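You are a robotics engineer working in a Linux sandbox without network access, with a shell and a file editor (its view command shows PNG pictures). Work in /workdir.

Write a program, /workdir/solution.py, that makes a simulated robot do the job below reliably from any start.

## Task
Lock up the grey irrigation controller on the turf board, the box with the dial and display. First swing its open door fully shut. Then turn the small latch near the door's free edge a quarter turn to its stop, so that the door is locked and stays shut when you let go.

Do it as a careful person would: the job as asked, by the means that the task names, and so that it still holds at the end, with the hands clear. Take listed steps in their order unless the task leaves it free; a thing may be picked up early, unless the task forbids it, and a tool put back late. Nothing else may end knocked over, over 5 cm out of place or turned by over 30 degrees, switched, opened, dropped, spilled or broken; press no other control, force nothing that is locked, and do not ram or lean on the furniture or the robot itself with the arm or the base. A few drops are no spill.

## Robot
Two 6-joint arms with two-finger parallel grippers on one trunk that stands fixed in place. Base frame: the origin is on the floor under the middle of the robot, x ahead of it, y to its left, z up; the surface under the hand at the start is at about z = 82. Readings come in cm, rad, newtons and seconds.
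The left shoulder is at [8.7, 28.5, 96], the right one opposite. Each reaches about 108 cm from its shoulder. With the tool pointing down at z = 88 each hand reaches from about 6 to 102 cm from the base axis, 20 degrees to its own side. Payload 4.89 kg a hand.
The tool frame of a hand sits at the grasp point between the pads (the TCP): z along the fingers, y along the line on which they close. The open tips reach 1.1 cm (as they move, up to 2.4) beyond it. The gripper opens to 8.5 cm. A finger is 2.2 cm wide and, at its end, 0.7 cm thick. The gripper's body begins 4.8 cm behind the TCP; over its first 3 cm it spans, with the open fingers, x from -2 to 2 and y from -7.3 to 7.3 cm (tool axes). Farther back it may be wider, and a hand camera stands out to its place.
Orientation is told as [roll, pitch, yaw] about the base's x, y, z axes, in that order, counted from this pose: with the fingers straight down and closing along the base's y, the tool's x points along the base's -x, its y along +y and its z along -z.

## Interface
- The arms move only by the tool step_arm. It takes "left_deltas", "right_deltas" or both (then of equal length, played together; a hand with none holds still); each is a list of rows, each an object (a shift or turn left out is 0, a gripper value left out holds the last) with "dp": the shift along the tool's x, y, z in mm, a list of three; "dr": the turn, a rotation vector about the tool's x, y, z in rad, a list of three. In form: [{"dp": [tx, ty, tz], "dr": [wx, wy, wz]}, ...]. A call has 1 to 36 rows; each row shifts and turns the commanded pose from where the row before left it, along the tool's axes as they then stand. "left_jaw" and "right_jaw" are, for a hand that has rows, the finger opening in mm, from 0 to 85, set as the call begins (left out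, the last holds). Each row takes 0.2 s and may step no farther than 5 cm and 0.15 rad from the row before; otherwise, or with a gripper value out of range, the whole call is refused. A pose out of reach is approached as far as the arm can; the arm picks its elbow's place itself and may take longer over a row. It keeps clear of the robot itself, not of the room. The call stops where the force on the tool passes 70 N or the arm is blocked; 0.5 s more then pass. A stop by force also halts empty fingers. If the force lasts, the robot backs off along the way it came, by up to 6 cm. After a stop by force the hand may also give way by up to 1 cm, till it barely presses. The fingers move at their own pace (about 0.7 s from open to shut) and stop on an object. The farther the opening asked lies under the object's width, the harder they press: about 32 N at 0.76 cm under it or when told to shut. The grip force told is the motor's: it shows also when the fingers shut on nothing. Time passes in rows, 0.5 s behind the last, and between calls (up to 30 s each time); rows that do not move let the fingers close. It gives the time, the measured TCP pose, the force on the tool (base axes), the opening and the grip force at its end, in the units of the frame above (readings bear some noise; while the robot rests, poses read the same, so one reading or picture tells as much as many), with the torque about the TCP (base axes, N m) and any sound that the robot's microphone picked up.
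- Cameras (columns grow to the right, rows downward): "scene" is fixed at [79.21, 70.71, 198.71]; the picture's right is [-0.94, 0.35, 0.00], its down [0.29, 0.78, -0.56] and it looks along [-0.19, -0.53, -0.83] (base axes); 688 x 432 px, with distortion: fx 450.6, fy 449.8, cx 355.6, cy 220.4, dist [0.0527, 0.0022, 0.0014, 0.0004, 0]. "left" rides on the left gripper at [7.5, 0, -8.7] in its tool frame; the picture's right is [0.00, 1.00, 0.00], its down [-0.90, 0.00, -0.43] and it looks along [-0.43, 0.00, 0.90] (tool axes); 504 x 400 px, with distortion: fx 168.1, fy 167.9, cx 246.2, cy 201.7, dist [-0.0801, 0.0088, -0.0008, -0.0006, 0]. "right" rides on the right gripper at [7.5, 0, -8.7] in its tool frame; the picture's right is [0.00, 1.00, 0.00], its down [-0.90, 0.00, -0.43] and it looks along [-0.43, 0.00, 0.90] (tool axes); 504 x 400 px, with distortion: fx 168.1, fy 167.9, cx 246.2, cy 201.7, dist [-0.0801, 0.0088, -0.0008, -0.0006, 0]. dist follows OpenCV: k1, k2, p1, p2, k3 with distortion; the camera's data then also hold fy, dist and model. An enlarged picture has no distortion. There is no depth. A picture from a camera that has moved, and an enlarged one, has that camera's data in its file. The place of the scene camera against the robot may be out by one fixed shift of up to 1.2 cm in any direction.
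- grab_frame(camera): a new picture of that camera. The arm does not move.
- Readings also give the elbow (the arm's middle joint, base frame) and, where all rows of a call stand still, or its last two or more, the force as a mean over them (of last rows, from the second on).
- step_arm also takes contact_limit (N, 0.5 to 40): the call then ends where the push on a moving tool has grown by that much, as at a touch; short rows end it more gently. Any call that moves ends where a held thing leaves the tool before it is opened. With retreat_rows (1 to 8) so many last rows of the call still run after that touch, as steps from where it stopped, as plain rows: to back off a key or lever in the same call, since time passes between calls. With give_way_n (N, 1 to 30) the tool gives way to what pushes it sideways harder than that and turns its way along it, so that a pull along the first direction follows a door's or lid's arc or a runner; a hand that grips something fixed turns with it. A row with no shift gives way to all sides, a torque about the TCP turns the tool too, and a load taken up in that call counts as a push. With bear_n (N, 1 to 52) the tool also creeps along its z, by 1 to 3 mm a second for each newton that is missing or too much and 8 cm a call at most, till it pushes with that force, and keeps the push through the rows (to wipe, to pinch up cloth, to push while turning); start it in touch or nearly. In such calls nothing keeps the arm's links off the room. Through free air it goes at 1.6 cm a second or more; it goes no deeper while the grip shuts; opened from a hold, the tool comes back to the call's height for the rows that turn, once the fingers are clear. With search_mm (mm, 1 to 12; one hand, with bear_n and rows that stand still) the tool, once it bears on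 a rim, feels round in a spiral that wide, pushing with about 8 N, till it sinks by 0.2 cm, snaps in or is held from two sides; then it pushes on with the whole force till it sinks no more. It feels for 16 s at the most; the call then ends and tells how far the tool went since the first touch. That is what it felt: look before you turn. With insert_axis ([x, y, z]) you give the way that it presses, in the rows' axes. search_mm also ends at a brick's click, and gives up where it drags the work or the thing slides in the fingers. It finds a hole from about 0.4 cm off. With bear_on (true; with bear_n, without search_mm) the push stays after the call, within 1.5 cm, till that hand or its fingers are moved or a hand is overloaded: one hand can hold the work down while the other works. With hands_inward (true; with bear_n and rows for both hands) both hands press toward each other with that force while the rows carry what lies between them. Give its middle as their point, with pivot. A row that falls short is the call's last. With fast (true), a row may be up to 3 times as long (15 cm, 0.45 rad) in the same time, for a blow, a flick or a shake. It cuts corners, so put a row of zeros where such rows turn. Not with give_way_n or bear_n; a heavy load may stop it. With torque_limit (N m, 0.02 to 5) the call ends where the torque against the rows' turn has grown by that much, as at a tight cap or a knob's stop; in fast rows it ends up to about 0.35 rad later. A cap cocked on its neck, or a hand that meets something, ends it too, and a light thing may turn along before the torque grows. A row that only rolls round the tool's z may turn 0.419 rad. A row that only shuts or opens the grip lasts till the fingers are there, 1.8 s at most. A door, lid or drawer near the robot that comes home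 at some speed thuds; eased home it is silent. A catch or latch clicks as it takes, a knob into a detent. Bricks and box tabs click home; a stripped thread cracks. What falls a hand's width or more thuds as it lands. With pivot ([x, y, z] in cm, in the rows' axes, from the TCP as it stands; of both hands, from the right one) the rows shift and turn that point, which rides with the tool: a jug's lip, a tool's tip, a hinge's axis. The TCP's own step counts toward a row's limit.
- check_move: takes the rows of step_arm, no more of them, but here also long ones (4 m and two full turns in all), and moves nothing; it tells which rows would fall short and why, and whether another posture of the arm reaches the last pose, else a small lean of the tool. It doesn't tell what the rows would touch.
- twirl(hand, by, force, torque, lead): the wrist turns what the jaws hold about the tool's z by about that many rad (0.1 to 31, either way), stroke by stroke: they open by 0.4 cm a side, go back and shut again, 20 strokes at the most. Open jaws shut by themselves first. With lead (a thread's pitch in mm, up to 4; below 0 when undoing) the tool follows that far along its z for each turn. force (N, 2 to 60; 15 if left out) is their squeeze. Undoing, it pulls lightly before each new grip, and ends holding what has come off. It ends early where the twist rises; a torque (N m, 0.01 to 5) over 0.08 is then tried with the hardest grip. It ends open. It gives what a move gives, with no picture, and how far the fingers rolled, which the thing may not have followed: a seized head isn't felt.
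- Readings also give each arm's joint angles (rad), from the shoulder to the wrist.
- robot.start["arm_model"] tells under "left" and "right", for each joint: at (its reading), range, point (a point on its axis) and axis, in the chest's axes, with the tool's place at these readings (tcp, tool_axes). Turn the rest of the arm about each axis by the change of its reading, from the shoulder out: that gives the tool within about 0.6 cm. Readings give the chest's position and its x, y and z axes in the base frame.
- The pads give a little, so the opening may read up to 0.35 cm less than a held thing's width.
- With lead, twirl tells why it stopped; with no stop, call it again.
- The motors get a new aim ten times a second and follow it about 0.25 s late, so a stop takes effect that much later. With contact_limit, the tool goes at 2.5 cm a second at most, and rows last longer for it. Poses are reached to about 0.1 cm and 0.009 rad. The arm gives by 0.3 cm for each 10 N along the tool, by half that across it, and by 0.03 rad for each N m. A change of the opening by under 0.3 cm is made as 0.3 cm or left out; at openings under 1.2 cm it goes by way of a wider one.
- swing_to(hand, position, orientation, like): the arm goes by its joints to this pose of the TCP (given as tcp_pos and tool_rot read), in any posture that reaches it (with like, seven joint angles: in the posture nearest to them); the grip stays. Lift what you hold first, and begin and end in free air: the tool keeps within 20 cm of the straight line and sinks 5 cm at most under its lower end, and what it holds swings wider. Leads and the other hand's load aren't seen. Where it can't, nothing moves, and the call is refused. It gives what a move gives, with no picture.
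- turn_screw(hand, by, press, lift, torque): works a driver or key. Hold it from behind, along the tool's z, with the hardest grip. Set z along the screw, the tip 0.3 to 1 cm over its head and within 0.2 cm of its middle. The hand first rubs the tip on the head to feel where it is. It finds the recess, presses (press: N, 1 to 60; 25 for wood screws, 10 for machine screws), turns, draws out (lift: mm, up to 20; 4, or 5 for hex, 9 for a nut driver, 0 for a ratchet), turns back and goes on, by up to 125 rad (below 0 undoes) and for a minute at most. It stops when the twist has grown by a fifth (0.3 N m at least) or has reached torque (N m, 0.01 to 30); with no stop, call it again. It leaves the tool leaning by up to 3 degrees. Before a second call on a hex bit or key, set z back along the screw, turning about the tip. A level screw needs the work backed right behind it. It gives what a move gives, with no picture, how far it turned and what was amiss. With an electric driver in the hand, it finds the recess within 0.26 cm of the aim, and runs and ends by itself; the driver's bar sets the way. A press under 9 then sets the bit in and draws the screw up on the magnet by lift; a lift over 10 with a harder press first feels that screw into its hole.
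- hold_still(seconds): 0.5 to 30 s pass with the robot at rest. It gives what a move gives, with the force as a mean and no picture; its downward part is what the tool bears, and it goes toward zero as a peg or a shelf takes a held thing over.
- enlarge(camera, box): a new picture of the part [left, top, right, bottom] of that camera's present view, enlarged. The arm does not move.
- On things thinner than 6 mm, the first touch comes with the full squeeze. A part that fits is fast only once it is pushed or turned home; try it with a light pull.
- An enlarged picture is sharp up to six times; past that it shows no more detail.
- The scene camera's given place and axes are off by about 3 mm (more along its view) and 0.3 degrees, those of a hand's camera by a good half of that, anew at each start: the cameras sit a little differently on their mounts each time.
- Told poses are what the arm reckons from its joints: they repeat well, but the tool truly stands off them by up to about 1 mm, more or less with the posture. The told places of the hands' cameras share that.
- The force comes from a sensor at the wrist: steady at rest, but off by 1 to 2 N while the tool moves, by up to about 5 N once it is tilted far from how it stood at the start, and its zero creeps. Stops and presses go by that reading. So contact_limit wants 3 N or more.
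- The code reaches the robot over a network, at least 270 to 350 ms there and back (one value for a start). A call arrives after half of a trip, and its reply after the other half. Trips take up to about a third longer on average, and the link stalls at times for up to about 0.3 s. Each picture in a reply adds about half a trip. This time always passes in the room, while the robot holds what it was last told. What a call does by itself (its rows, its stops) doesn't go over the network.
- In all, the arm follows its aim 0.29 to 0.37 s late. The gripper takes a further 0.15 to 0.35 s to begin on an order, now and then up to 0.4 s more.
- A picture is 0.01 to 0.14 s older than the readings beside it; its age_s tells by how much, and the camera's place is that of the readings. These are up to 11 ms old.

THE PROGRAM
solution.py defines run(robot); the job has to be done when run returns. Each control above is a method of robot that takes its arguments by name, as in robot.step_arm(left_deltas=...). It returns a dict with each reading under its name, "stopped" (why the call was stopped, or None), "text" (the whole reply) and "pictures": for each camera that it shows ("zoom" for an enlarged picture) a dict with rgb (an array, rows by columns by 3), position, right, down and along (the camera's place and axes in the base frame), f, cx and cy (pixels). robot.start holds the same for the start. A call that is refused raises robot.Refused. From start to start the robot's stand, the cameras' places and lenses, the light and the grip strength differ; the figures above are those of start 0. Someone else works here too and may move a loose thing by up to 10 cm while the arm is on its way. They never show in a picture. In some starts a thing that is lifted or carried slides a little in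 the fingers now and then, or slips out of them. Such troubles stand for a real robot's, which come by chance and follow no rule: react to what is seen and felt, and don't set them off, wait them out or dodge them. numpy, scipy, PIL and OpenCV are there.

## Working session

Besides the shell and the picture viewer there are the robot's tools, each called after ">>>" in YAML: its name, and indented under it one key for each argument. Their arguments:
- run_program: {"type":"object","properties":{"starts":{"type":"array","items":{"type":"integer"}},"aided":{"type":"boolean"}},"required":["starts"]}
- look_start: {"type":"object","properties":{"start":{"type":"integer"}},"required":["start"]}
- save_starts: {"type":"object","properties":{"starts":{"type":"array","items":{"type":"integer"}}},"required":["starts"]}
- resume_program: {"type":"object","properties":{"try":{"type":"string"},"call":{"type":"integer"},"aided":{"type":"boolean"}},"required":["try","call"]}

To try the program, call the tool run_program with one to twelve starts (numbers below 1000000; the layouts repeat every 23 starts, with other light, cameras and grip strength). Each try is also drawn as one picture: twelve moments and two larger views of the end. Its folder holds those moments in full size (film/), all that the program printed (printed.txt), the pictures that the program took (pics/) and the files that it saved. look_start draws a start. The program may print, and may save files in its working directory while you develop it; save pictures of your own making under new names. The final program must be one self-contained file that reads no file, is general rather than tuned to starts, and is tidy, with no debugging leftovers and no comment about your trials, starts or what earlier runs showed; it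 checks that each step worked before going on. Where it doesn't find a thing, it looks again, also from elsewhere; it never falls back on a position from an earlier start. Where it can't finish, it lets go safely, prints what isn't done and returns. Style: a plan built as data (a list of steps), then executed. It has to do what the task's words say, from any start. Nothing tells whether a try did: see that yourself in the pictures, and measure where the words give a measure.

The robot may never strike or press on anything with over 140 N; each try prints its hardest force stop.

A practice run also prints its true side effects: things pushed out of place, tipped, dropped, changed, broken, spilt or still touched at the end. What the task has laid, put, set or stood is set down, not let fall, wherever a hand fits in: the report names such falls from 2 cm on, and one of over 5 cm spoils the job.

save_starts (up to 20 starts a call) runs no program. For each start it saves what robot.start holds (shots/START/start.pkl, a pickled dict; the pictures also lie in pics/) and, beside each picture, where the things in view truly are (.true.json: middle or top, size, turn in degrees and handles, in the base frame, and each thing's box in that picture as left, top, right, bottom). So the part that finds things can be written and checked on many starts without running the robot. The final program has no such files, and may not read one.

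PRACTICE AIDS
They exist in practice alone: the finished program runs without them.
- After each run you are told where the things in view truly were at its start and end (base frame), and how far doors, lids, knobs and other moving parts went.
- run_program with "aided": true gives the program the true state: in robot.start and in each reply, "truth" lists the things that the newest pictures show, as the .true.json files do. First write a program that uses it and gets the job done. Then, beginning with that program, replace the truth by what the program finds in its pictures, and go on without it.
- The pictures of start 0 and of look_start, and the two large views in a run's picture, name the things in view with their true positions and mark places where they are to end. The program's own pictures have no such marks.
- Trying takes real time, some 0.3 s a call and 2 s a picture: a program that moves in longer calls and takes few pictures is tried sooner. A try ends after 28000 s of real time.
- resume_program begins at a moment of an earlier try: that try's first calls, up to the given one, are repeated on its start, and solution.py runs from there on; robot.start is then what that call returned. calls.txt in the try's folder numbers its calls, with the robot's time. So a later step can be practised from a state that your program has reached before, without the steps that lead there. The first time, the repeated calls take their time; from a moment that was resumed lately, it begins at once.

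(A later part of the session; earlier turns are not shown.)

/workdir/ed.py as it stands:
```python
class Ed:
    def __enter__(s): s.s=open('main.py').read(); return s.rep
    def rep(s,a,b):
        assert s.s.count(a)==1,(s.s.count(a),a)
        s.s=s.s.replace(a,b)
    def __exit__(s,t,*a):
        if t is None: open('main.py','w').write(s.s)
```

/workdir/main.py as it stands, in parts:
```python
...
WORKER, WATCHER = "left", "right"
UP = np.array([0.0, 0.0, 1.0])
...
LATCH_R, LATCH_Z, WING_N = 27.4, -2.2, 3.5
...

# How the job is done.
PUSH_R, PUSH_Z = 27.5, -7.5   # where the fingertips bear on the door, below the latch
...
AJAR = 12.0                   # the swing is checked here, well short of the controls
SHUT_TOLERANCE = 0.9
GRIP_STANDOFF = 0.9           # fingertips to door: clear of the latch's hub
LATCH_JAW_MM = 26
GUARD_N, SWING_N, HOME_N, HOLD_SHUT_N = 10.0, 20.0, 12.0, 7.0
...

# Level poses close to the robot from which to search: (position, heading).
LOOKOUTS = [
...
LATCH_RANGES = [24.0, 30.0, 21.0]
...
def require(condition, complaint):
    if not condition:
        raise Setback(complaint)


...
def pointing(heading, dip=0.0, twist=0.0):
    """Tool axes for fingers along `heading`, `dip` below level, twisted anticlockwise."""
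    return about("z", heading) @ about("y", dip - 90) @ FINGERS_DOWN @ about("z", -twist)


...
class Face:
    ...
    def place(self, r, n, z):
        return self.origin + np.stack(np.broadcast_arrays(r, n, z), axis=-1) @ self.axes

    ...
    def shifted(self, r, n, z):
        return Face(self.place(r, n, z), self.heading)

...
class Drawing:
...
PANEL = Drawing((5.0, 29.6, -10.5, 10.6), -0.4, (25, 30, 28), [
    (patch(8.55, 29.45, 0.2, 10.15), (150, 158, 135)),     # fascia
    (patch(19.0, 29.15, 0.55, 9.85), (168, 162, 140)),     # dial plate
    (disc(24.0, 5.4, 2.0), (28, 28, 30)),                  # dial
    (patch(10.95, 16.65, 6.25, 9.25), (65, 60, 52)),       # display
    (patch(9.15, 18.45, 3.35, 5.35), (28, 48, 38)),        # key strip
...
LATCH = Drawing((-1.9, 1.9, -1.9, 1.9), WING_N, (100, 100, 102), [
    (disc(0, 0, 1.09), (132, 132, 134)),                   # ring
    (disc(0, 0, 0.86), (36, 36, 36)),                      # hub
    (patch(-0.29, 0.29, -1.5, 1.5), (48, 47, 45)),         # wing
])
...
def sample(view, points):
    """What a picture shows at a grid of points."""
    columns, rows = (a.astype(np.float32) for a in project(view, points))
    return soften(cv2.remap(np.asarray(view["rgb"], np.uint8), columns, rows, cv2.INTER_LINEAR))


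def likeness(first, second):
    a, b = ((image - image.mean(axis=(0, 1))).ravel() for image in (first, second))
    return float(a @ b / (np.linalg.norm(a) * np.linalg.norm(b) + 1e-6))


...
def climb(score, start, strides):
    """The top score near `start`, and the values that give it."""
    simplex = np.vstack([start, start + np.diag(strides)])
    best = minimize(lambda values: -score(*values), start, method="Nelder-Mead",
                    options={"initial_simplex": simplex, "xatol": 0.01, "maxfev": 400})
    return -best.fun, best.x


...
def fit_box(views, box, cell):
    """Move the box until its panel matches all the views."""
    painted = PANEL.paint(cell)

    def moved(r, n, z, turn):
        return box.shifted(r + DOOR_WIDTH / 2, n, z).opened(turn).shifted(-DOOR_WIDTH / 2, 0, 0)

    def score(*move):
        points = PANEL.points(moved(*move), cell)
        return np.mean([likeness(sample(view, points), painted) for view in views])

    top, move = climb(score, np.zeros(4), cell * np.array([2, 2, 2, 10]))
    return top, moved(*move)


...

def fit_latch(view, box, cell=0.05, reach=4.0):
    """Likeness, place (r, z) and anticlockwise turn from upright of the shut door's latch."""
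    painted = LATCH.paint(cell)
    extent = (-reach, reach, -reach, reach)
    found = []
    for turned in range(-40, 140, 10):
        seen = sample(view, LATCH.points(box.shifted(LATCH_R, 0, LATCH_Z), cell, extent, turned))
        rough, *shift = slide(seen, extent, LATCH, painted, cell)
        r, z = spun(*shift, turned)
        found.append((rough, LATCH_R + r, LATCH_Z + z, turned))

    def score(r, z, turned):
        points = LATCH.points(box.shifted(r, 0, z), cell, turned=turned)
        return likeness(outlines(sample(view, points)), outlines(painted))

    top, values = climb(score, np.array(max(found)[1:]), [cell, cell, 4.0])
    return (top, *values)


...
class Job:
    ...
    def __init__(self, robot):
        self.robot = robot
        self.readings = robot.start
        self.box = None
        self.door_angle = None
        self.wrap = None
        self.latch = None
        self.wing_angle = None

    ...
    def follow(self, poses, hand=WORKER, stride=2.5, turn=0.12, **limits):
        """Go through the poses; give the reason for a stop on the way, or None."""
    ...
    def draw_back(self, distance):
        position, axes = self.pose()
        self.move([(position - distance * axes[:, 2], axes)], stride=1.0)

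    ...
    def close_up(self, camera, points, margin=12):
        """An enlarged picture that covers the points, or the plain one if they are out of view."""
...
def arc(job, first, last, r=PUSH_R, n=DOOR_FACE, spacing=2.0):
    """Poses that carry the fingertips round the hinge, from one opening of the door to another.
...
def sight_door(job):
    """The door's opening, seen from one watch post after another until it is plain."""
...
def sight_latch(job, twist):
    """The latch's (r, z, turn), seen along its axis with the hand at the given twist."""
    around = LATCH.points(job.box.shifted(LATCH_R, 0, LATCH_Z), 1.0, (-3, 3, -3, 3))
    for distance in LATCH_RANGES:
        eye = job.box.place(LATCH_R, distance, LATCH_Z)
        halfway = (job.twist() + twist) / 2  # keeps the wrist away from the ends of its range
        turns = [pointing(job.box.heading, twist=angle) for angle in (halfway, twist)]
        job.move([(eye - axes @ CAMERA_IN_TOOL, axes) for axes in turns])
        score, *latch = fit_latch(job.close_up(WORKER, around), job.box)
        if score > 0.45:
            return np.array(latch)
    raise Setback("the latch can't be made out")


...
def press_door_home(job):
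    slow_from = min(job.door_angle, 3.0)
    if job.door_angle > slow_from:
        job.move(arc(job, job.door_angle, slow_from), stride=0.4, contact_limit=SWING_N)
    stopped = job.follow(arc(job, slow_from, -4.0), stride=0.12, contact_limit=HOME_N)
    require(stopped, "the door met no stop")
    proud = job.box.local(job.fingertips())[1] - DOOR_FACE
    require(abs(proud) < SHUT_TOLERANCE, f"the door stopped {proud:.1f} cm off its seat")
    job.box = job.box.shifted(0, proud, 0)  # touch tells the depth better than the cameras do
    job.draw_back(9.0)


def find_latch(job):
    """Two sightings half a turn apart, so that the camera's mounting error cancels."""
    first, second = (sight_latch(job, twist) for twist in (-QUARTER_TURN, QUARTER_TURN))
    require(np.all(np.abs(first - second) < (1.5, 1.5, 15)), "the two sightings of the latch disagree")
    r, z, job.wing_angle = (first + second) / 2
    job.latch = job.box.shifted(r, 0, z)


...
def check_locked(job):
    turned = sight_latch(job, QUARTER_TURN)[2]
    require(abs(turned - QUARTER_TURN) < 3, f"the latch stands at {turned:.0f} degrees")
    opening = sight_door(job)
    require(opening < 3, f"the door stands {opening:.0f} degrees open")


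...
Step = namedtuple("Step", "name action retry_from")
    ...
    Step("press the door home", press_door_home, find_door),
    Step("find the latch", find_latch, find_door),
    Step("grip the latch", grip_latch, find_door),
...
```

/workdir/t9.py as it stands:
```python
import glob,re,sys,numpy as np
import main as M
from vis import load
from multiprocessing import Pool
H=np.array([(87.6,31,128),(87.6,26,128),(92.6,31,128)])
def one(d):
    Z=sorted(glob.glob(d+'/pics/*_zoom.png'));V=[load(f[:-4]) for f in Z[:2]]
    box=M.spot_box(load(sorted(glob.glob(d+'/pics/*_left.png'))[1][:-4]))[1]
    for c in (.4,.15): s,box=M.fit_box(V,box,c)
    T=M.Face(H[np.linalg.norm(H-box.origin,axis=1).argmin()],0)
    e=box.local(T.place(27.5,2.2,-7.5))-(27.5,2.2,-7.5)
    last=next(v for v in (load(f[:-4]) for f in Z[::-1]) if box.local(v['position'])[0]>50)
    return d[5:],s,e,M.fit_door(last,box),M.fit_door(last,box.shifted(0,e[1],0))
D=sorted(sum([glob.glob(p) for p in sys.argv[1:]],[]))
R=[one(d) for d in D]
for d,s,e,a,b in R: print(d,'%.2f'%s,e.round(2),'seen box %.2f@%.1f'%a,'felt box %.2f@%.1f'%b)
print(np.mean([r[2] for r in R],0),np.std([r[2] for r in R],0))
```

View /workdir/runs/013_start202/film.png

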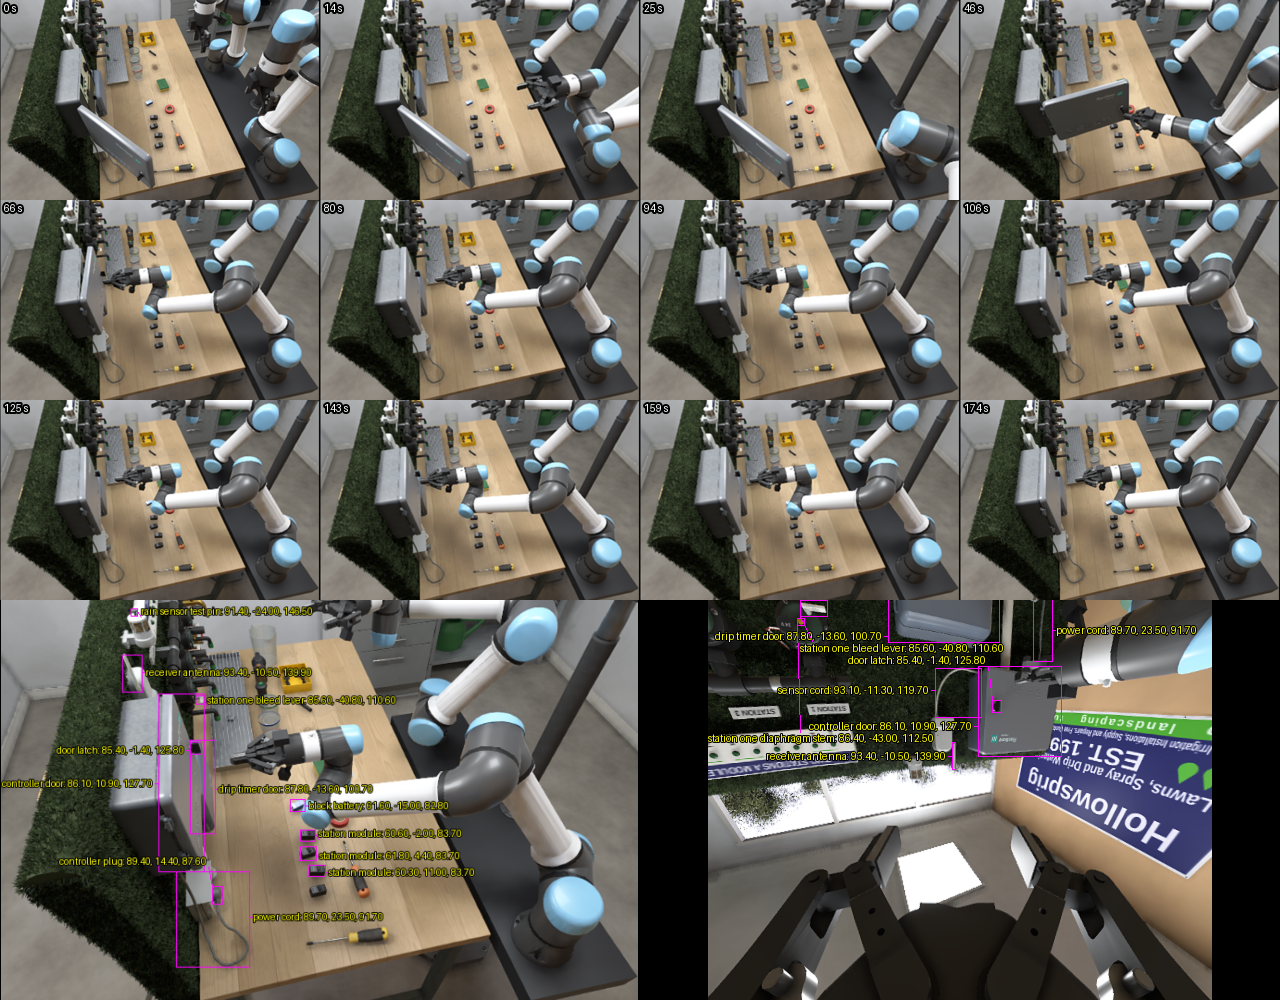

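```bash
cd /workdir && cp main.py main_013.py && cat > e5.py <<'EOF'
from ed import Ed
with Ed() as rep:
    rep('''    """Move the box until its panel matches all the views."""''','''    """Move the box until its panel matches two views, which may disagree a little in height."""''')
    rep('''    def score(*move):
        points = PANEL.points(moved(*move), cell)
        return np.mean([likeness(sample(view, points), painted) for view in views])

    top, move = climb(score, np.zeros(4), cell * np.array([2, 2, 2, 10]))
    return top, moved(*move)
''','''    def score(split, *move):
        points = PANEL.points(moved(*move), cell)
        return np.mean([likeness(sample(view, points + lift * UP), painted)
                        for view, lift in zip(views, (split, -split))])

    top, (_, *move) = climb(score, np.zeros(5), cell * np.array([1, 2, 2, 2, 10]))
    return top, moved(*move)
''')
    rep('''SHUT_TOLERANCE = 0.9
''','''SHUT = 2.0                    # the widest camera reading that counts as shut
EASE_FROM, EASE_TO = 4.0, -6.0  # the openings between which the hand feels for the seat
DEPTH_DOUBT = 2.0             # how far the seat may lie from where the cameras put it
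''')
    rep('''        self.wrap = None
''','''        self.wrap = None
        self.shut_door = None
''')
    rep('''def fit_latch(view, box, cell''','''def fit_latch(view, door, cell''')
    rep('''LATCH.points(box.shifted(LATCH_R, 0, LATCH_Z), cell, extent, turned)''','''LATCH.points(door.shifted(LATCH_R, 0, LATCH_Z), cell, extent, turned)''')
    rep('''LATCH.points(box.shifted(r, 0, z), cell, turned=turned)''','''LATCH.points(door.shifted(r, 0, z), cell, turned=turned)''')
    rep('''    around = LATCH.points(job.box.shifted(LATCH_R, 0, LATCH_Z), 1.0, (-3, 3, -3, 3))
    for distance in LATCH_RANGES:
        eye = job.box.place(LATCH_R, distance, LATCH_Z)
''','''    door = job.shut_door
    around = LATCH.points(door.shifted(LATCH_R, 0, LATCH_Z), 1.0, (-3, 3, -3, 3))
    for distance in LATCH_RANGES:
        eye = door.place(LATCH_R, distance, LATCH_Z)
''')
    rep("turns = [pointing(job.box.heading, twist=angle)","turns = [pointing(door.heading, twist=angle)")
    rep("fit_latch(job.close_up(WORKER, around), job.box)","fit_latch(job.close_up(WORKER, around), door)")
    rep("slow_from = min(job.door_angle, 3.0)","slow_from = min(job.door_angle, EASE_FROM)")
    rep('''    slow_from = min(job.door_angle, EASE_FROM)
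    if job.door_angle > slow_from:
        job.move(arc(job, job.door_angle, slow_from), stride=0.4, contact_limit=SWING_N)
    stopped = job.follow(arc(job, slow_from, -4.0), stride=0.12, contact_limit=HOME_N)
''','''    job.move(arc(job, max(job.door_angle, EASE_FROM), EASE_FROM), stride=0.4, contact_limit=SWING_N)
    stopped = job.follow(arc(job, EASE_FROM, EASE_TO), stride=0.12, contact_limit=HOME_N)
''')
    rep('''    require(abs(proud) < SHUT_TOLERANCE, f"the door stopped {proud:.1f} cm off its seat")
    job.box = job.box.shifted(0, proud, 0)  # touch tells the depth better than the cameras do
    job.draw_back(9.0)
''','''    require(abs(proud) < DEPTH_DOUBT, f"the door stopped {proud:.1f} cm off its seat")
    job.shut_door = job.box.shifted(0, proud, 0)  # touch tells the depth better than the cameras do
    job.draw_back(9.0)


def check_shut(job):
    opening = sight_door(job)
    require(opening <= SHUT, f"the door stands {opening:.0f} degrees open")
''')
    rep("job.latch = job.box.shifted(r, 0, z)","job.latch = job.shut_door.shifted(r, 0, z)")
    rep('''    opening = sight_door(job)
    require(opening < 3, f"the door stands {opening:.0f} degrees open")
''','''    check_shut(job)
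''')
    rep('''    Step("find the latch",''','''    Step("check that the door is shut", check_shut, find_door),
    Step("find the latch",''')
import re
s=open('main.py').read()
a=s.index('# How the job is done.');b=s.index('# Level poses')
blk='\n'.join((l.split('  #')[0].rstrip().ljust(32)+'#'+l.split('  #')[1]) if '  #' in l else l for l in s[a:b].split('\n'))
open('main.py','w').write(s[:a]+blk+s[b:])
EOF
python e5.py && sed -n 33,50p main.py && python t9.py 'runs/013_*' 'runs/009_*' 'runs/012_start2[278]' 'runs/011_start2[346]' 'runs/008_*' | sed 's/ felt.*//'
```

```text
# How the job is done.
PUSH_R, PUSH_Z = 27.5, -7.5     # where the fingertips bear on the door, below the latch
ORBIT_R, HOVER_N = 41.0, 7.0    # the fingertips' way round the free edge
WRAPS = (0.48, 0.37, 0.26)      # the hand's turn per degree of door opening, best first
DIP = 0.21                      # its downward lean per degree of door opening
AJAR = 12.0                     # the swing is checked here, well short of the controls
SHUT = 2.0                      # the widest camera reading that counts as shut
EASE_FROM, EASE_TO = 4.0, -6.0  # the openings between which the hand feels for the seat
DEPTH_DOUBT = 2.0               # how far the seat may lie from where the cameras put it
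GRIP_STANDOFF = 0.9             # fingertips to door: clear of the latch's hub
LATCH_JAW_MM = 26
GUARD_N, SWING_N, HOME_N, HOLD_SHUT_N = 10.0, 20.0, 12.0, 7.0
JAM_NM, STOP_RISES_NM = 0.6, (0.2, 0.4)
MAX_SETBACKS = 4

# Level poses close to the robot from which to search: (position, heading).
LOOKOUTS = [
008_start0 0.97 [ 0.15 -0.18  0.14] seen box 0.92@0.0
008_start1 0.97 [-0.09 -0.25 -0.09] seen box 0.90@-0.5
008_start2 0.97 [0.05 0.01 0.01] seen box 0.91@-0.5
009_start10 0.97 [-0.03 -0.33  0.1 ] seen box 0.92@-0.5
009_start3 0.97 [-0.11  0.1  -0.01] seen box 0.92@-0.5
009_start4 0.97 [-0.13 -0.35  0.03] seen box 0.92@-0.5
009_start5 0.97 [-0.   -0.2  -0.08] seen box 0.92@-0.5
009_start6 0.97 [-0.04 -0.12  0.05] seen box 0.92@0.0
009_start7 0.97 [ 0.08  0.54 -0.05] seen box 0.91@0.0
009_start8 0.97 [-0.19  0.08 -0.2 ] seen box 0.93@-0.5
009_start9 0.97 [-0.05 -0.12 -0.22] seen box 0.92@0.0
011_start23 0.97 [-0.15  0.37 -0.09] seen box 0.91@0.0
011_start24 0.97 [-0.08 -0.58 -0.13] seen box 0.93@-0.5
011_start26 0.97 [-0.11  0.08 -0.25] seen box 0.92@0.0
012_start22 0.96 [-0.16  0.23 -0.03] seen box 0.91@-0.5
012_start27 0.97 [0.18 0.14 0.04] seen box 0.93@0.0
012_start28 0.97 [0.11 0.28 0.05] seen box 0.92@0.5
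013_start101 0.97 [-0.12 -0.16  0.02] seen box 0.92@-0.5
013_start1010 0.97 [ 0.23  0.07 -0.16] seen box 0.92@0.0
013_start1111 0.97 [-0.09  0.05  0.1 ] seen box 0.91@0.0
013_start1212 0.97 [ 0.06 -0.07 -0.15] seen box 0.90@0.0
013_start202 0.97 [ 0.06 -0.75  0.13] seen box 0.92@-1.0
013_start303 0.97 [-0.16 -0.57  0.02] seen box 0.93@-1.0
013_start404 0.97 [-0.13 -0.06 -0.16] seen box 0.92@0.0
013_start505 0.97 [0.07 0.21 0.01] seen box 0.90@0.5
013_start606 0.97 [-0.32 -0.25  0.04] seen box 0.92@-0.5
013_start707 0.97 [-0.07 -0.51  0.03] seen box 0.92@-0.5
013_start808 0.96 [0.27 0.17 0.07] seen box 0.92@-0.5
013_start909 0.97 [ 0.04  0.05 -0.26] seen box 0.91@0.0
[-0.02552232 -0.07243295 -0.03666106] [0.13362359 0.29329803 0.11373671]
```

```bash
cd /workdir && python - <<'EOF'
from ed import Ed
with Ed() as rep: rep("if score > 0.8:","if score > 0.85:")
EOF
cp main.py solution.py && python -c "import solution" && md5sum solution.py && awk 'length>120' solution.py
```

```text
068cc8db25a887d51cc158c9de8f5fac  solution.py
```

>>> run_program:
  starts: [202]

```text
start 202: the program ran to its end; ended at 129 s after 44 calls; force stops 0; side effects: none; picture: runs/014_start202/film.png
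truly, at the start (base frame, cm): controller door middle [79.1, 38.5, 127.7], turned to 140.3 degrees (shut 0.0, open 165.0); door latch middle [71.8, 48.4, 125.8], turned to 0.0 degrees (shut 90.0, open 0.0)
truly, at the end (base frame, cm): controller door middle [86.1, 10.9, 127.7], turned to 0.0 degrees (shut 0.0, open 165.0); door latch middle [85.4, -1.5, 125.8], turned to 90.0 degrees (shut 90.0, open 0.0); rain sensor test pin middle [91.4, -24.0, 146.5], slid to -0.0 (shut 0.0, open 0.4); receiver antenna middle [93.4, -10.5, 139.9], turned to 0.0 degrees (shut 0.0, open 90.0)
truly, parts that move: controller door turns from 0 (shut) to 165 (open) degrees: 140.3 at the start, -0 to 140.3 on the way, 0 at the end; door latch turns from 90 (shut) to 0 (open) degrees: 0 at the start, 0 to 90 on the way, 90 at the end; minus button slides from 0 (shut) to 2 (open) mm: -0 at the start, -0 to -0 on the way, -0 at the end; controller dial turns from 0 (shut) to 315 (open) degrees: 0 at the start, 0 to 0 on the way, 0 at the end; rain sensor test pin slides from 0 (shut) to 4 (open) mm: -0 at the start, -0 to -0 on the way, -0 at the end; plus button slides from 0 (shut) to 2 (open) mm: -0 at the start, -0 to -0 on the way, -0 at the end; next button slides from 0 (shut) to 2 (open) mm: -0 at the start, -0 to -0 on the way, -0 at the end; controller start button slides from 0 (shut) to 2 (open) mm: -0 at the start, -0 to -0 on the way, -0 at the end
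The door is shut and its latch is turned to the stop.
```

```bash
cd /workdir && md5sum solution.py main.py
```

```text
068cc8db25a887d51cc158c9de8f5fac  solution.py
068cc8db25a887d51cc158c9de8f5fac  main.py
```

>>> run_program:
  starts: [2001,3117,4250,5389,6404,7563,18642,29771,130888,441903,652014,963125]

```text
start 2001: the program ran to its end; ended at 125 s after 43 calls; force stops 0; side effects: none; picture: runs/015_start2001/film.png
truly, at the start (base frame, cm): controller door middle [79.1, 43.5, 127.7], turned to 140.3 degrees (shut 0.0, open 165.0); door latch middle [71.8, 53.4, 125.8], turned to 0.0 degrees (shut 90.0, open 0.0)
truly, at the end (base frame, cm): controller door middle [86.1, 15.9, 127.7], turned to 0.0 degrees (shut 0.0, open 165.0); door latch middle [85.4, 3.5, 125.8], turned to 90.0 degrees (shut 90.0, open 0.0); rain sensor test pin middle [91.4, -19.0, 146.5], slid to -0.0 (shut 0.0, open 0.4); rain bypass switch middle [93.8, -12.5, 133.8], slid to -0.0 (shut 0.0, open 1.3); receiver antenna middle [93.4, -5.5, 139.9], turned to 0.0 degrees (shut 0.0, open 90.0); station one bleed lever middle [85.6, -35.8, 110.6], turned to 0.0 degrees (shut 0.0, open 90.0); station one diaphragm stem middle [86.4, -38.0, 112.5], slid to -0.0 (shut 0.0, open 0.6)
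truly, parts that move: controller door turns from 0 (shut) to 165 (open) degrees: 140.3 at the start, -0 to 140.3 on the way, 0 at the end; door latch turns from 90 (shut) to 0 (open) degrees: 0 at the start, 0 to 90 on the way, 90 at the end; minus button slides from 0 (shut) to 2 (open) mm: -0 at the start, -0 to -0 on the way, -0 at the end; plus button slides from 0 (shut) to 2 (open) mm: -0 at the start, -0 to -0 on the way, -0 at the end; next button slides from 0 (shut) to 2 (open) mm: -0 at the start, -0 to -0 on the way, -0 at the end; program slider slides from 0 (shut) to 20 (open) mm: 0 at the start, 0 to 0 on the way, 0 at the end; rain sensor test pin slides from 0 (shut) to 4 (open) mm: -0 at the start, -0 to -0 on the way, -0 at the end; station one bleed lever turns from 0 (shut) to 90 (open) degrees: 0 at the start, 0 to 0 on the way, 0 at the end
The door is shut and its latch is turned to the stop.

start 3117: the program ran to its end; ended at 126 s after 43 calls; force stops 0; side effects: none; picture: runs/015_start3117/film.png
truly, at the start (base frame, cm): controller door middle [79.1, 43.6, 127.7], turned to 140.3 degrees (shut 0.0, open 165.0); door latch middle [71.8, 53.4, 125.8], turned to 0.0 degrees (shut 90.0, open 0.0)
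truly, at the end (base frame, cm): controller door middle [86.1, 15.9, 127.7], turned to 0.0 degrees (shut 0.0, open 165.0); door latch middle [85.4, 3.6, 125.8], turned to 90.0 degrees (shut 90.0, open 0.0); rain sensor test pin middle [91.4, -19.0, 146.5], slid to -0.0 (shut 0.0, open 0.4); receiver antenna middle [93.4, -5.5, 139.9], turned to 0.0 degrees (shut 0.0, open 90.0); rain bypass switch middle [93.9, -12.5, 133.8], slid to -0.0 (shut 0.0, open 1.3); station one bleed lever middle [85.6, -35.8, 110.6], turned to 0.0 degrees (shut 0.0, open 90.0); station one diaphragm stem middle [86.4, -38.0, 112.5], slid to -0.0 (shut 0.0, open 0.6); sensor cord middle [93.1, -6.3, 119.7]
truly, parts that move: controller door turns from 0 (shut) to 165 (open) degrees: 140.3 at the start, -0 to 140.3 on the way, 0 at the end; door latch turns from 90 (shut) to 0 (open) degrees: 0 at the start, 0 to 90 on the way, 90 at the end; minus button slides from 0 (shut) to 2 (open) mm: -0 at the start, -0 to -0 on the way, -0 at the end; plus button slides from 0 (shut) to 2 (open) mm: -0 at the start, -0 to -0 on the way, -0 at the end; program slider slides from 0 (shut) to 20 (open) mm: 0 at the start, 0 to 0 on the way, 0 at the end; next button slides from 0 (shut) to 2 (open) mm: -0 at the start, -0 to -0 on the way, -0 at the end; rain sensor test pin slides from 0 (shut) to 4 (open) mm: -0 at the start, -0 to -0 on the way, -0 at the end; station one bleed lever turns from 0 (shut) to 90 (open) degrees: 0 at the start, 0 to 0 on the way, 0 at the end
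The door is shut and its latch is turned to the stop.

start 4250: the program ran to its end; ended at 129 s after 45 calls; force stops 0; side effects: none; picture: runs/015_start4250/film.png
truly, at the start (base frame, cm): controller door middle [79.1, 38.5, 127.7], turned to 140.3 degrees (shut 0.0, open 165.0); door latch middle [71.8, 48.4, 125.8], turned to 0.0 degrees (shut 90.0, open 0.0)
truly, at the end (base frame, cm): controller door middle [86.1, 10.9, 127.7], turned to 0.0 degrees (shut 0.0, open 165.0); door latch middle [85.4, -1.5, 125.8], turned to 90.0 degrees (shut 90.0, open 0.0); rain sensor test pin middle [91.4, -24.0, 146.5], slid to -0.0 (shut 0.0, open 0.4); receiver antenna middle [93.4, -10.5, 139.9], turned to 0.0 degrees (shut 0.0, open 90.0); rain bypass switch middle [93.8, -17.5, 133.8], slid to -0.0 (shut 0.0, open 1.3)
truly, parts that move: controller door turns from 0 (shut) to 165 (open) degrees: 140.3 at the start, -0 to 140.3 on the way, 0 at the end; door latch turns from 90 (shut) to 0 (open) degrees: 0 at the start, 0 to 90 on the way, 90 at the end; minus button slides from 0 (shut) to 2 (open) mm: -0 at the start, -0 to -0 on the way, -0 at the end; controller dial turns from 0 (shut) to 315 (open) degrees: 0 at the start, 0 to 0 on the way, 0 at the end; rain sensor test pin slides from 0 (shut) to 4 (open) mm: -0 at the start, -0 to -0 on the way, -0 at the end; program slider slides from 0 (shut) to 20 (open) mm: 0 at the start, 0 to 0 on the way, 0 at the end; plus button slides from 0 (shut) to 2 (open) mm: -0 at the start, -0 to -0 on the way, -0 at the end; next button slides from 0 (shut) to 2 (open) mm: -0 at the start, -0 to -0 on the way, -0 at the end
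The door is shut and its latch is turned to the stop.

start 5389: the program ran to its end; ended at 123 s after 43 calls; force stops 0; side effects: none; picture: runs/015_start5389/film.png
truly, at the start (base frame, cm): controller door middle [79.1, 38.5, 127.7], turned to 140.3 degrees (shut 0.0, open 165.0); door latch middle [71.8, 48.4, 125.8], turned to 0.0 degrees (shut 90.0, open 0.0)
truly, at the end (base frame, cm): controller door middle [86.1, 10.9, 127.7], turned to 0.0 degrees (shut 0.0, open 165.0); door latch middle [85.4, -1.5, 125.8], turned to 90.0 degrees (shut 90.0, open 0.0); rain sensor test pin middle [91.4, -24.0, 146.5], slid to -0.0 (shut 0.0, open 0.4); receiver antenna middle [93.4, -10.5, 139.9], turned to 0.0 degrees (shut 0.0, open 90.0); rain bypass switch middle [93.8, -17.5, 133.8], slid to -0.0 (shut 0.0, open 1.3); station one bleed lever middle [85.6, -40.8, 110.6], turned to 0.0 degrees (shut 0.0, open 90.0); station one diaphragm stem middle [86.4, -43.0, 112.5], slid to -0.0 (shut 0.0, open 0.6)
truly, parts that move: controller door turns from 0 (shut) to 165 (open) degrees: 140.3 at the start, -0 to 140.3 on the way, 0 at the end; door latch turns from 90 (shut) to 0 (open) degrees: 0 at the start, 0 to 90 on the way, 90 at the end; minus button slides from 0 (shut) to 2 (open) mm: -0 at the start, -0 to -0 on the way, -0 at the end; controller dial turns from 0 (shut) to 315 (open) degrees: 0 at the start, 0 to 0 on the way, 0 at the end; rain sensor test pin slides from 0 (shut) to 4 (open) mm: -0 at the start, -0 to -0 on the way, -0 at the end; rain bypass switch slides from 0 (shut) to 13 (open) mm: -0 at the start, -0 to -0 on the way, -0 at the end; station one bleed lever turns from 0 (shut) to 90 (open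) degrees: 0 at the start, 0 to 0 on the way, 0 at the end; station one diaphragm stem slides from 0 (shut) to 6 (open) mm: -0 at the start, -0 to -0 on the way, -0 at the end
The door is shut and its latch is turned to the stop.

start 6404: the program ran to its end; ended at 127 s after 44 calls; force stops 0; side effects: none; picture: runs/015_start6404/film.png
truly, at the start (base frame, cm): controller door middle [79.1, 38.6, 127.7], turned to 140.3 degrees (shut 0.0, open 165.0); door latch middle [71.8, 48.4, 125.8], turned to 0.0 degrees (shut 90.0, open 0.0)
truly, at the end (base frame, cm): controller door middle [86.1, 10.9, 127.7], turned to 0.0 degrees (shut 0.0, open 165.0); door latch middle [85.4, -1.4, 125.8], turned to 90.0 degrees (shut 90.0, open 0.0); rain sensor test pin middle [91.4, -24.0, 146.5], slid to -0.0 (shut 0.0, open 0.4); receiver antenna middle [93.4, -10.5, 139.9], turned to 0.0 degrees (shut 0.0, open 90.0); rain bypass switch middle [93.9, -17.5, 133.8], slid to -0.0 (shut 0.0, open 1.3)
truly, parts that move: controller door turns from 0 (shut) to 165 (open) degrees: 140.3 at the start, -0 to 140.3 on the way, 0 at the end; door latch turns from 90 (shut) to 0 (open) degrees: 0 at the start, 0 to 90 on the way, 90 at the end; controller dial turns from 0 (shut) to 315 (open) degrees: 0 at the start, 0 to 0 on the way, 0 at the end; minus button slides from 0 (shut) to 2 (open) mm: -0 at the start, -0 to -0 on the way, -0 at the end; rain sensor test pin slides from 0 (shut) to 4 (open) mm: -0 at the start, -0 to -0 on the way, -0 at the end; plus button slides from 0 (shut) to 2 (open) mm: -0 at the start, -0 to -0 on the way, -0 at the end; next button slides from 0 (shut) to 2 (open) mm: -0 at the start, -0 to -0 on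 the way, -0 at the end; controller start button slides from 0 (shut) to 2 (open) mm: -0 at the start, -0 to -0 on the way, -0 at the end
The door is shut and its latch is turned to the stop.

start 7563: the program ran to its end; ended at 131 s after 45 calls; force stops 0; side effects: none; picture: runs/015_start7563/film.png
truly, at the start (base frame, cm): controller door middle [84.1, 43.5, 127.7], turned to 140.3 degrees (shut 0.0, open 165.0); door latch middle [76.8, 53.4, 125.8], turned to 0.0 degrees (shut 90.0, open 0.0)
truly, at the end (base frame, cm): controller door middle [91.1, 15.9, 127.7], turned to 0.0 degrees (shut 0.0, open 165.0); door latch middle [90.4, 3.5, 125.8], turned to 90.0 degrees (shut 90.0, open 0.0); rain bypass switch middle [98.8, -12.5, 133.8], slid to -0.0 (shut 0.0, open 1.3); receiver antenna middle [98.4, -5.5, 139.9], turned to 0.0 degrees (shut 0.0, open 90.0); station one bleed lever middle [90.6, -35.8, 110.6], turned to 0.0 degrees (shut 0.0, open 90.0); station one diaphragm stem middle [91.4, -38.0, 112.5], slid to -0.0 (shut 0.0, open 0.6)
truly, parts that move: controller door turns from 0 (shut) to 165 (open) degrees: 140.3 at the start, -0 to 140.3 on the way, 0 at the end; door latch turns from 90 (shut) to 0 (open) degrees: 0 at the start, 0 to 90 on the way, 90 at the end; rain bypass switch slides from 0 (shut) to 13 (open) mm: -0 at the start, -0 to -0 on the way, -0 at the end; station one bleed lever turns from 0 (shut) to 90 (open) degrees: 0 at the start, 0 to 0 on the way, 0 at the end; station one diaphragm stem slides from 0 (shut) to 6 (open) mm: -0 at the start, -0 to -0 on the way, -0 at the end; minus button slides from 0 (shut) to 2 (open) mm: -0 at the start, -0 to -0 on the way, -0 at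 the end; program slider slides from 0 (shut) to 20 (open) mm: 0 at the start, 0 to 0 on the way, 0 at the end; plus button slides from 0 (shut) to 2 (open) mm: -0 at the start, -0 to -0 on the way, -0 at the end
The door is shut and its latch is turned to the stop.

start 18642: the program ran to its end; ended at 125 s after 43 calls; force stops 0; side effects: none; picture: runs/015_start18642/film.png
truly, at the start (base frame, cm): controller door middle [79.1, 43.6, 127.7], turned to 140.3 degrees (shut 0.0, open 165.0); door latch middle [71.8, 53.4, 125.8], turned to 0.0 degrees (shut 90.0, open 0.0)
truly, at the end (base frame, cm): controller door middle [86.1, 15.9, 127.7], turned to 0.0 degrees (shut 0.0, open 165.0); door latch middle [85.4, 3.6, 125.8], turned to 90.0 degrees (shut 90.0, open 0.0); rain sensor test pin middle [91.4, -19.0, 146.5], slid to -0.0 (shut 0.0, open 0.4); receiver antenna middle [93.4, -5.5, 139.9], turned to 0.0 degrees (shut 0.0, open 90.0); rain bypass switch middle [93.9, -12.5, 133.8], slid to -0.0 (shut 0.0, open 1.3)
truly, parts that move: controller door turns from 0 (shut) to 165 (open) degrees: 140.3 at the start, -0 to 140.3 on the way, 0 at the end; door latch turns from 90 (shut) to 0 (open) degrees: 0 at the start, 0 to 90 on the way, 90 at the end; minus button slides from 0 (shut) to 2 (open) mm: -0 at the start, -0 to -0 on the way, -0 at the end; plus button slides from 0 (shut) to 2 (open) mm: -0 at the start, -0 to -0 on the way, -0 at the end; next button slides from 0 (shut) to 2 (open) mm: -0 at the start, -0 to -0 on the way, -0 at the end; program slider slides from 0 (shut) to 20 (open) mm: 0 at the start, 0 to 0 on the way, 0 at the end; rain sensor test pin slides from 0 (shut) to 4 (open)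 mm: -0 at the start, -0 to -0 on the way, -0 at the end; controller start button slides from 0 (shut) to 2 (open) mm: -0 at the start, -0 to -0 on the way, -0 at the end
The door is shut and its latch is turned to the stop.

start 29771: the program ran to its end; ended at 127 s after 44 calls; force stops 0; side effects: none; picture: runs/015_start29771/film.png
truly, at the start (base frame, cm): controller door middle [79.1, 43.6, 127.7], turned to 140.3 degrees (shut 0.0, open 165.0); door latch middle [71.8, 53.4, 125.8], turned to 0.0 degrees (shut 90.0, open 0.0)
truly, at the end (base frame, cm): controller door middle [86.1, 15.9, 127.7], turned to 0.0 degrees (shut 0.0, open 165.0); door latch middle [85.4, 3.6, 125.8], turned to 90.0 degrees (shut 90.0, open 0.0); rain sensor test pin middle [91.4, -19.0, 146.5], slid to -0.0 (shut 0.0, open 0.4); rain bypass switch middle [93.9, -12.5, 133.8], slid to -0.0 (shut 0.0, open 1.3); receiver antenna middle [93.4, -5.5, 139.9], turned to 0.0 degrees (shut 0.0, open 90.0); station one bleed lever middle [85.6, -35.8, 110.6], turned to 0.0 degrees (shut 0.0, open 90.0); station one diaphragm stem middle [86.4, -38.0, 112.5], slid to -0.0 (shut 0.0, open 0.6); sensor cord middle [93.1, -6.3, 119.7]
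truly, parts that move: controller door turns from 0 (shut) to 165 (open) degrees: 140.3 at the start, -0 to 140.3 on the way, 0 at the end; door latch turns from 90 (shut) to 0 (open) degrees: 0 at the start, 0 to 90 on the way, 90 at the end; plus button slides from 0 (shut) to 2 (open) mm: -0 at the start, -0 to -0 on the way, -0 at the end; minus button slides from 0 (shut) to 2 (open) mm: -0 at the start, -0 to -0 on the way, -0 at the end; program slider slides from 0 (shut) to 20 (open) mm: 0 at the start, 0 to 0 on the way, 0 at the end; next button slides from 0 (shut) to 2 (open) mm: -0 at the start, -0 to -0 on the way, -0 at the end; rain sensor test pin slides from 0 (shut) to 4 (open) mm: -0 at the start, -0 to -0 on the way, -0 at the end; rain bypass switch slides from 0 (shut) to 13 (open) mm: -0 at the start, -0 to -0 on the way, -0 at the end
The door is shut and its latch is turned to the stop.

start 130888: the program ran to its end; ended at 123 s after 43 calls; force stops 0; side effects: none; picture: runs/015_start130888/film.png
truly, at the start (base frame, cm): controller door middle [79.1, 38.5, 127.7], turned to 140.3 degrees (shut 0.0, open 165.0); door latch middle [71.8, 48.4, 125.8], turned to 0.0 degrees (shut 90.0, open 0.0)
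truly, at the end (base frame, cm): controller door middle [86.1, 10.9, 127.7], turned to 0.0 degrees (shut 0.0, open 165.0); door latch middle [85.4, -1.5, 125.8], turned to 90.0 degrees (shut 90.0, open 0.0); rain sensor test pin middle [91.4, -24.0, 146.5], slid to -0.0 (shut 0.0, open 0.4); receiver antenna middle [93.4, -10.5, 139.9], turned to 0.0 degrees (shut 0.0, open 90.0); rain bypass switch middle [93.8, -17.5, 133.8], slid to -0.0 (shut 0.0, open 1.3)
truly, parts that move: controller door turns from 0 (shut) to 165 (open) degrees: 140.3 at the start, -0 to 140.3 on the way, 0 at the end; door latch turns from 90 (shut) to 0 (open) degrees: 0 at the start, 0 to 90 on the way, 90 at the end; controller dial turns from 0 (shut) to 315 (open) degrees: 0 at the start, 0 to 0 on the way, 0 at the end; minus button slides from 0 (shut) to 2 (open) mm: -0 at the start, -0 to -0 on the way, -0 at the end; rain sensor test pin slides from 0 (shut) to 4 (open) mm: -0 at the start, -0 to -0 on the way, -0 at the end; rain bypass switch slides from 0 (shut) to 13 (open) mm: -0 at the start, -0 to -0 on the way, -0 at the end; plus button slides from 0 (shut) to 2 (open) mm: -0 at the start, -0 to -0 on the way, -0 at the end; next button slides from 0 (shut) to 2 (open) mm: -0 at the start, -0 to -0 on the way, -0 at the end
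The door is shut and its latch is turned to the stop.

start 441903: the program ran to its end; ended at 124 s after 44 calls; force stops 0; side effects: none; picture: runs/015_start441903/film.png
truly, at the start (base frame, cm): controller door middle [79.1, 38.5, 127.7], turned to 140.3 degrees (shut 0.0, open 165.0); door latch middle [71.8, 48.4, 125.8], turned to 0.0 degrees (shut 90.0, open 0.0)
truly, at the end (base frame, cm): controller door middle [86.1, 10.9, 127.7], turned to 0.0 degrees (shut 0.0, open 165.0); door latch middle [85.4, -1.5, 125.8], turned to 90.0 degrees (shut 90.0, open 0.0); rain sensor test pin middle [91.4, -24.0, 146.5], slid to -0.0 (shut 0.0, open 0.4); receiver antenna middle [93.4, -10.5, 139.9], turned to 0.0 degrees (shut 0.0, open 90.0); rain bypass switch middle [93.8, -17.5, 133.8], slid to -0.0 (shut 0.0, open 1.3); station one bleed lever middle [85.6, -40.8, 110.6], turned to 0.0 degrees (shut 0.0, open 90.0); station one diaphragm stem middle [86.4, -43.0, 112.5], slid to -0.0 (shut 0.0, open 0.6); sensor cord middle [93.1, -11.3, 119.7]
truly, parts that move: controller door turns from 0 (shut) to 165 (open) degrees: 140.3 at the start, -0 to 140.3 on the way, 0 at the end; door latch turns from 90 (shut) to 0 (open) degrees: 0 at the start, 0 to 90 on the way, 90 at the end; minus button slides from 0 (shut) to 2 (open) mm: -0 at the start, -0 to -0 on the way, -0 at the end; controller dial turns from 0 (shut) to 315 (open) degrees: 0 at the start, 0 to 0 on the way, 0 at the end; rain sensor test pin slides from 0 (shut) to 4 (open) mm: -0 at the start, -0 to -0 on the way, -0 at the end; station one bleed lever turns from 0 (shut) to 90 (open) degrees: 0 at the start, 0 to 0 on the way, 0 at the end; station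 one diaphragm stem slides from 0 (shut) to 6 (open) mm: -0 at the start, -0 to -0 on the way, -0 at the end; program slider slides from 0 (shut) to 20 (open) mm: 0 at the start, 0 to 0 on the way, 0 at the end
The door is shut and its latch is turned to the stop.

start 652014: the program ran to its end; ended at 126 s after 43 calls; force stops 0; side effects: none; picture: runs/015_start652014/film.png
truly, at the start (base frame, cm): controller door middle [79.1, 38.5, 127.7], turned to 140.3 degrees (shut 0.0, open 165.0); door latch middle [71.8, 48.4, 125.8], turned to 0.0 degrees (shut 90.0, open 0.0)
truly, at the end (base frame, cm): controller door middle [86.1, 10.9, 127.7], turned to 0.0 degrees (shut 0.0, open 165.0); door latch middle [85.4, -1.5, 125.8], turned to 90.0 degrees (shut 90.0, open 0.0); rain sensor test pin middle [91.4, -24.0, 146.5], slid to -0.0 (shut 0.0, open 0.4); receiver antenna middle [93.4, -10.5, 139.9], turned to 0.0 degrees (shut 0.0, open 90.0); rain bypass switch middle [93.8, -17.5, 133.8], slid to -0.0 (shut 0.0, open 1.3)
truly, parts that move: controller door turns from 0 (shut) to 165 (open) degrees: 140.3 at the start, -0 to 140.3 on the way, 0 at the end; door latch turns from 90 (shut) to 0 (open) degrees: 0 at the start, 0 to 90 on the way, 90 at the end; minus button slides from 0 (shut) to 2 (open) mm: -0 at the start, -0 to -0 on the way, -0 at the end; controller dial turns from 0 (shut) to 315 (open) degrees: 0 at the start, 0 to 0 on the way, 0 at the end; rain sensor test pin slides from 0 (shut) to 4 (open) mm: -0 at the start, -0 to -0 on the way, -0 at the end; plus button slides from 0 (shut) to 2 (open) mm: -0 at the start, -0 to -0 on the way, -0 at the end; next button slides from 0 (shut) to 2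 (open) mm: -0 at the start, -0 to -0 on the way, -0 at the end; controller start button slides from 0 (shut) to 2 (open) mm: -0 at the start, -0 to -0 on the way, -0 at the end
The door is shut and its latch is turned to the stop.

start 963125: the program ran to its end; ended at 126 s after 44 calls; force stops 0; side effects: none; picture: runs/015_start963125/film.png
truly, at the start (base frame, cm): controller door middle [79.1, 43.5, 127.7], turned to 140.3 degrees (shut 0.0, open 165.0); door latch middle [71.8, 53.4, 125.8], turned to 0.0 degrees (shut 90.0, open 0.0)
truly, at the end (base frame, cm): controller door middle [86.1, 15.9, 127.7], turned to 0.0 degrees (shut 0.0, open 165.0); door latch middle [85.4, 3.5, 125.8], turned to 90.0 degrees (shut 90.0, open 0.0); rain sensor test pin middle [91.4, -19.0, 146.5], slid to -0.0 (shut 0.0, open 0.4); rain bypass switch middle [93.8, -12.5, 133.8], slid to -0.0 (shut 0.0, open 1.3); receiver antenna middle [93.4, -5.5, 139.9], turned to 0.0 degrees (shut 0.0, open 90.0); station one bleed lever middle [85.6, -35.8, 110.6], turned to 0.0 degrees (shut 0.0, open 90.0); station one diaphragm stem middle [86.4, -38.0, 112.5], slid to -0.0 (shut 0.0, open 0.6)
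truly, parts that move: controller door turns from 0 (shut) to 165 (open) degrees: 140.3 at the start, -0 to 140.3 on the way, 0 at the end; door latch turns from 90 (shut) to 0 (open) degrees: 0 at the start, 0 to 90 on the way, 90 at the end; minus button slides from 0 (shut) to 2 (open) mm: -0 at the start, -0 to -0 on the way, -0 at the end; plus button slides from 0 (shut) to 2 (open) mm: -0 at the start, -0 to -0 on the way, -0 at the end; next button slides from 0 (shut) to 2 (open) mm: -0 at the start, -0 to -0 on the way, -0 at the end; program slider slides from 0 (shut) to 20 (open) mm: 0 at the start, 0 to 0 on the way, 0 at the end; rain sensor test pin slides from 0 (shut) to 4 (open) mm: -0 at the start, -0 to -0 on the way, -0 at the end; station one bleed lever turns from 0 (shut) to 90 (open) degrees: 0 at the start, 0 to 0 on the way, 0 at the end
The door is shut and its latch is turned to the stop.
```

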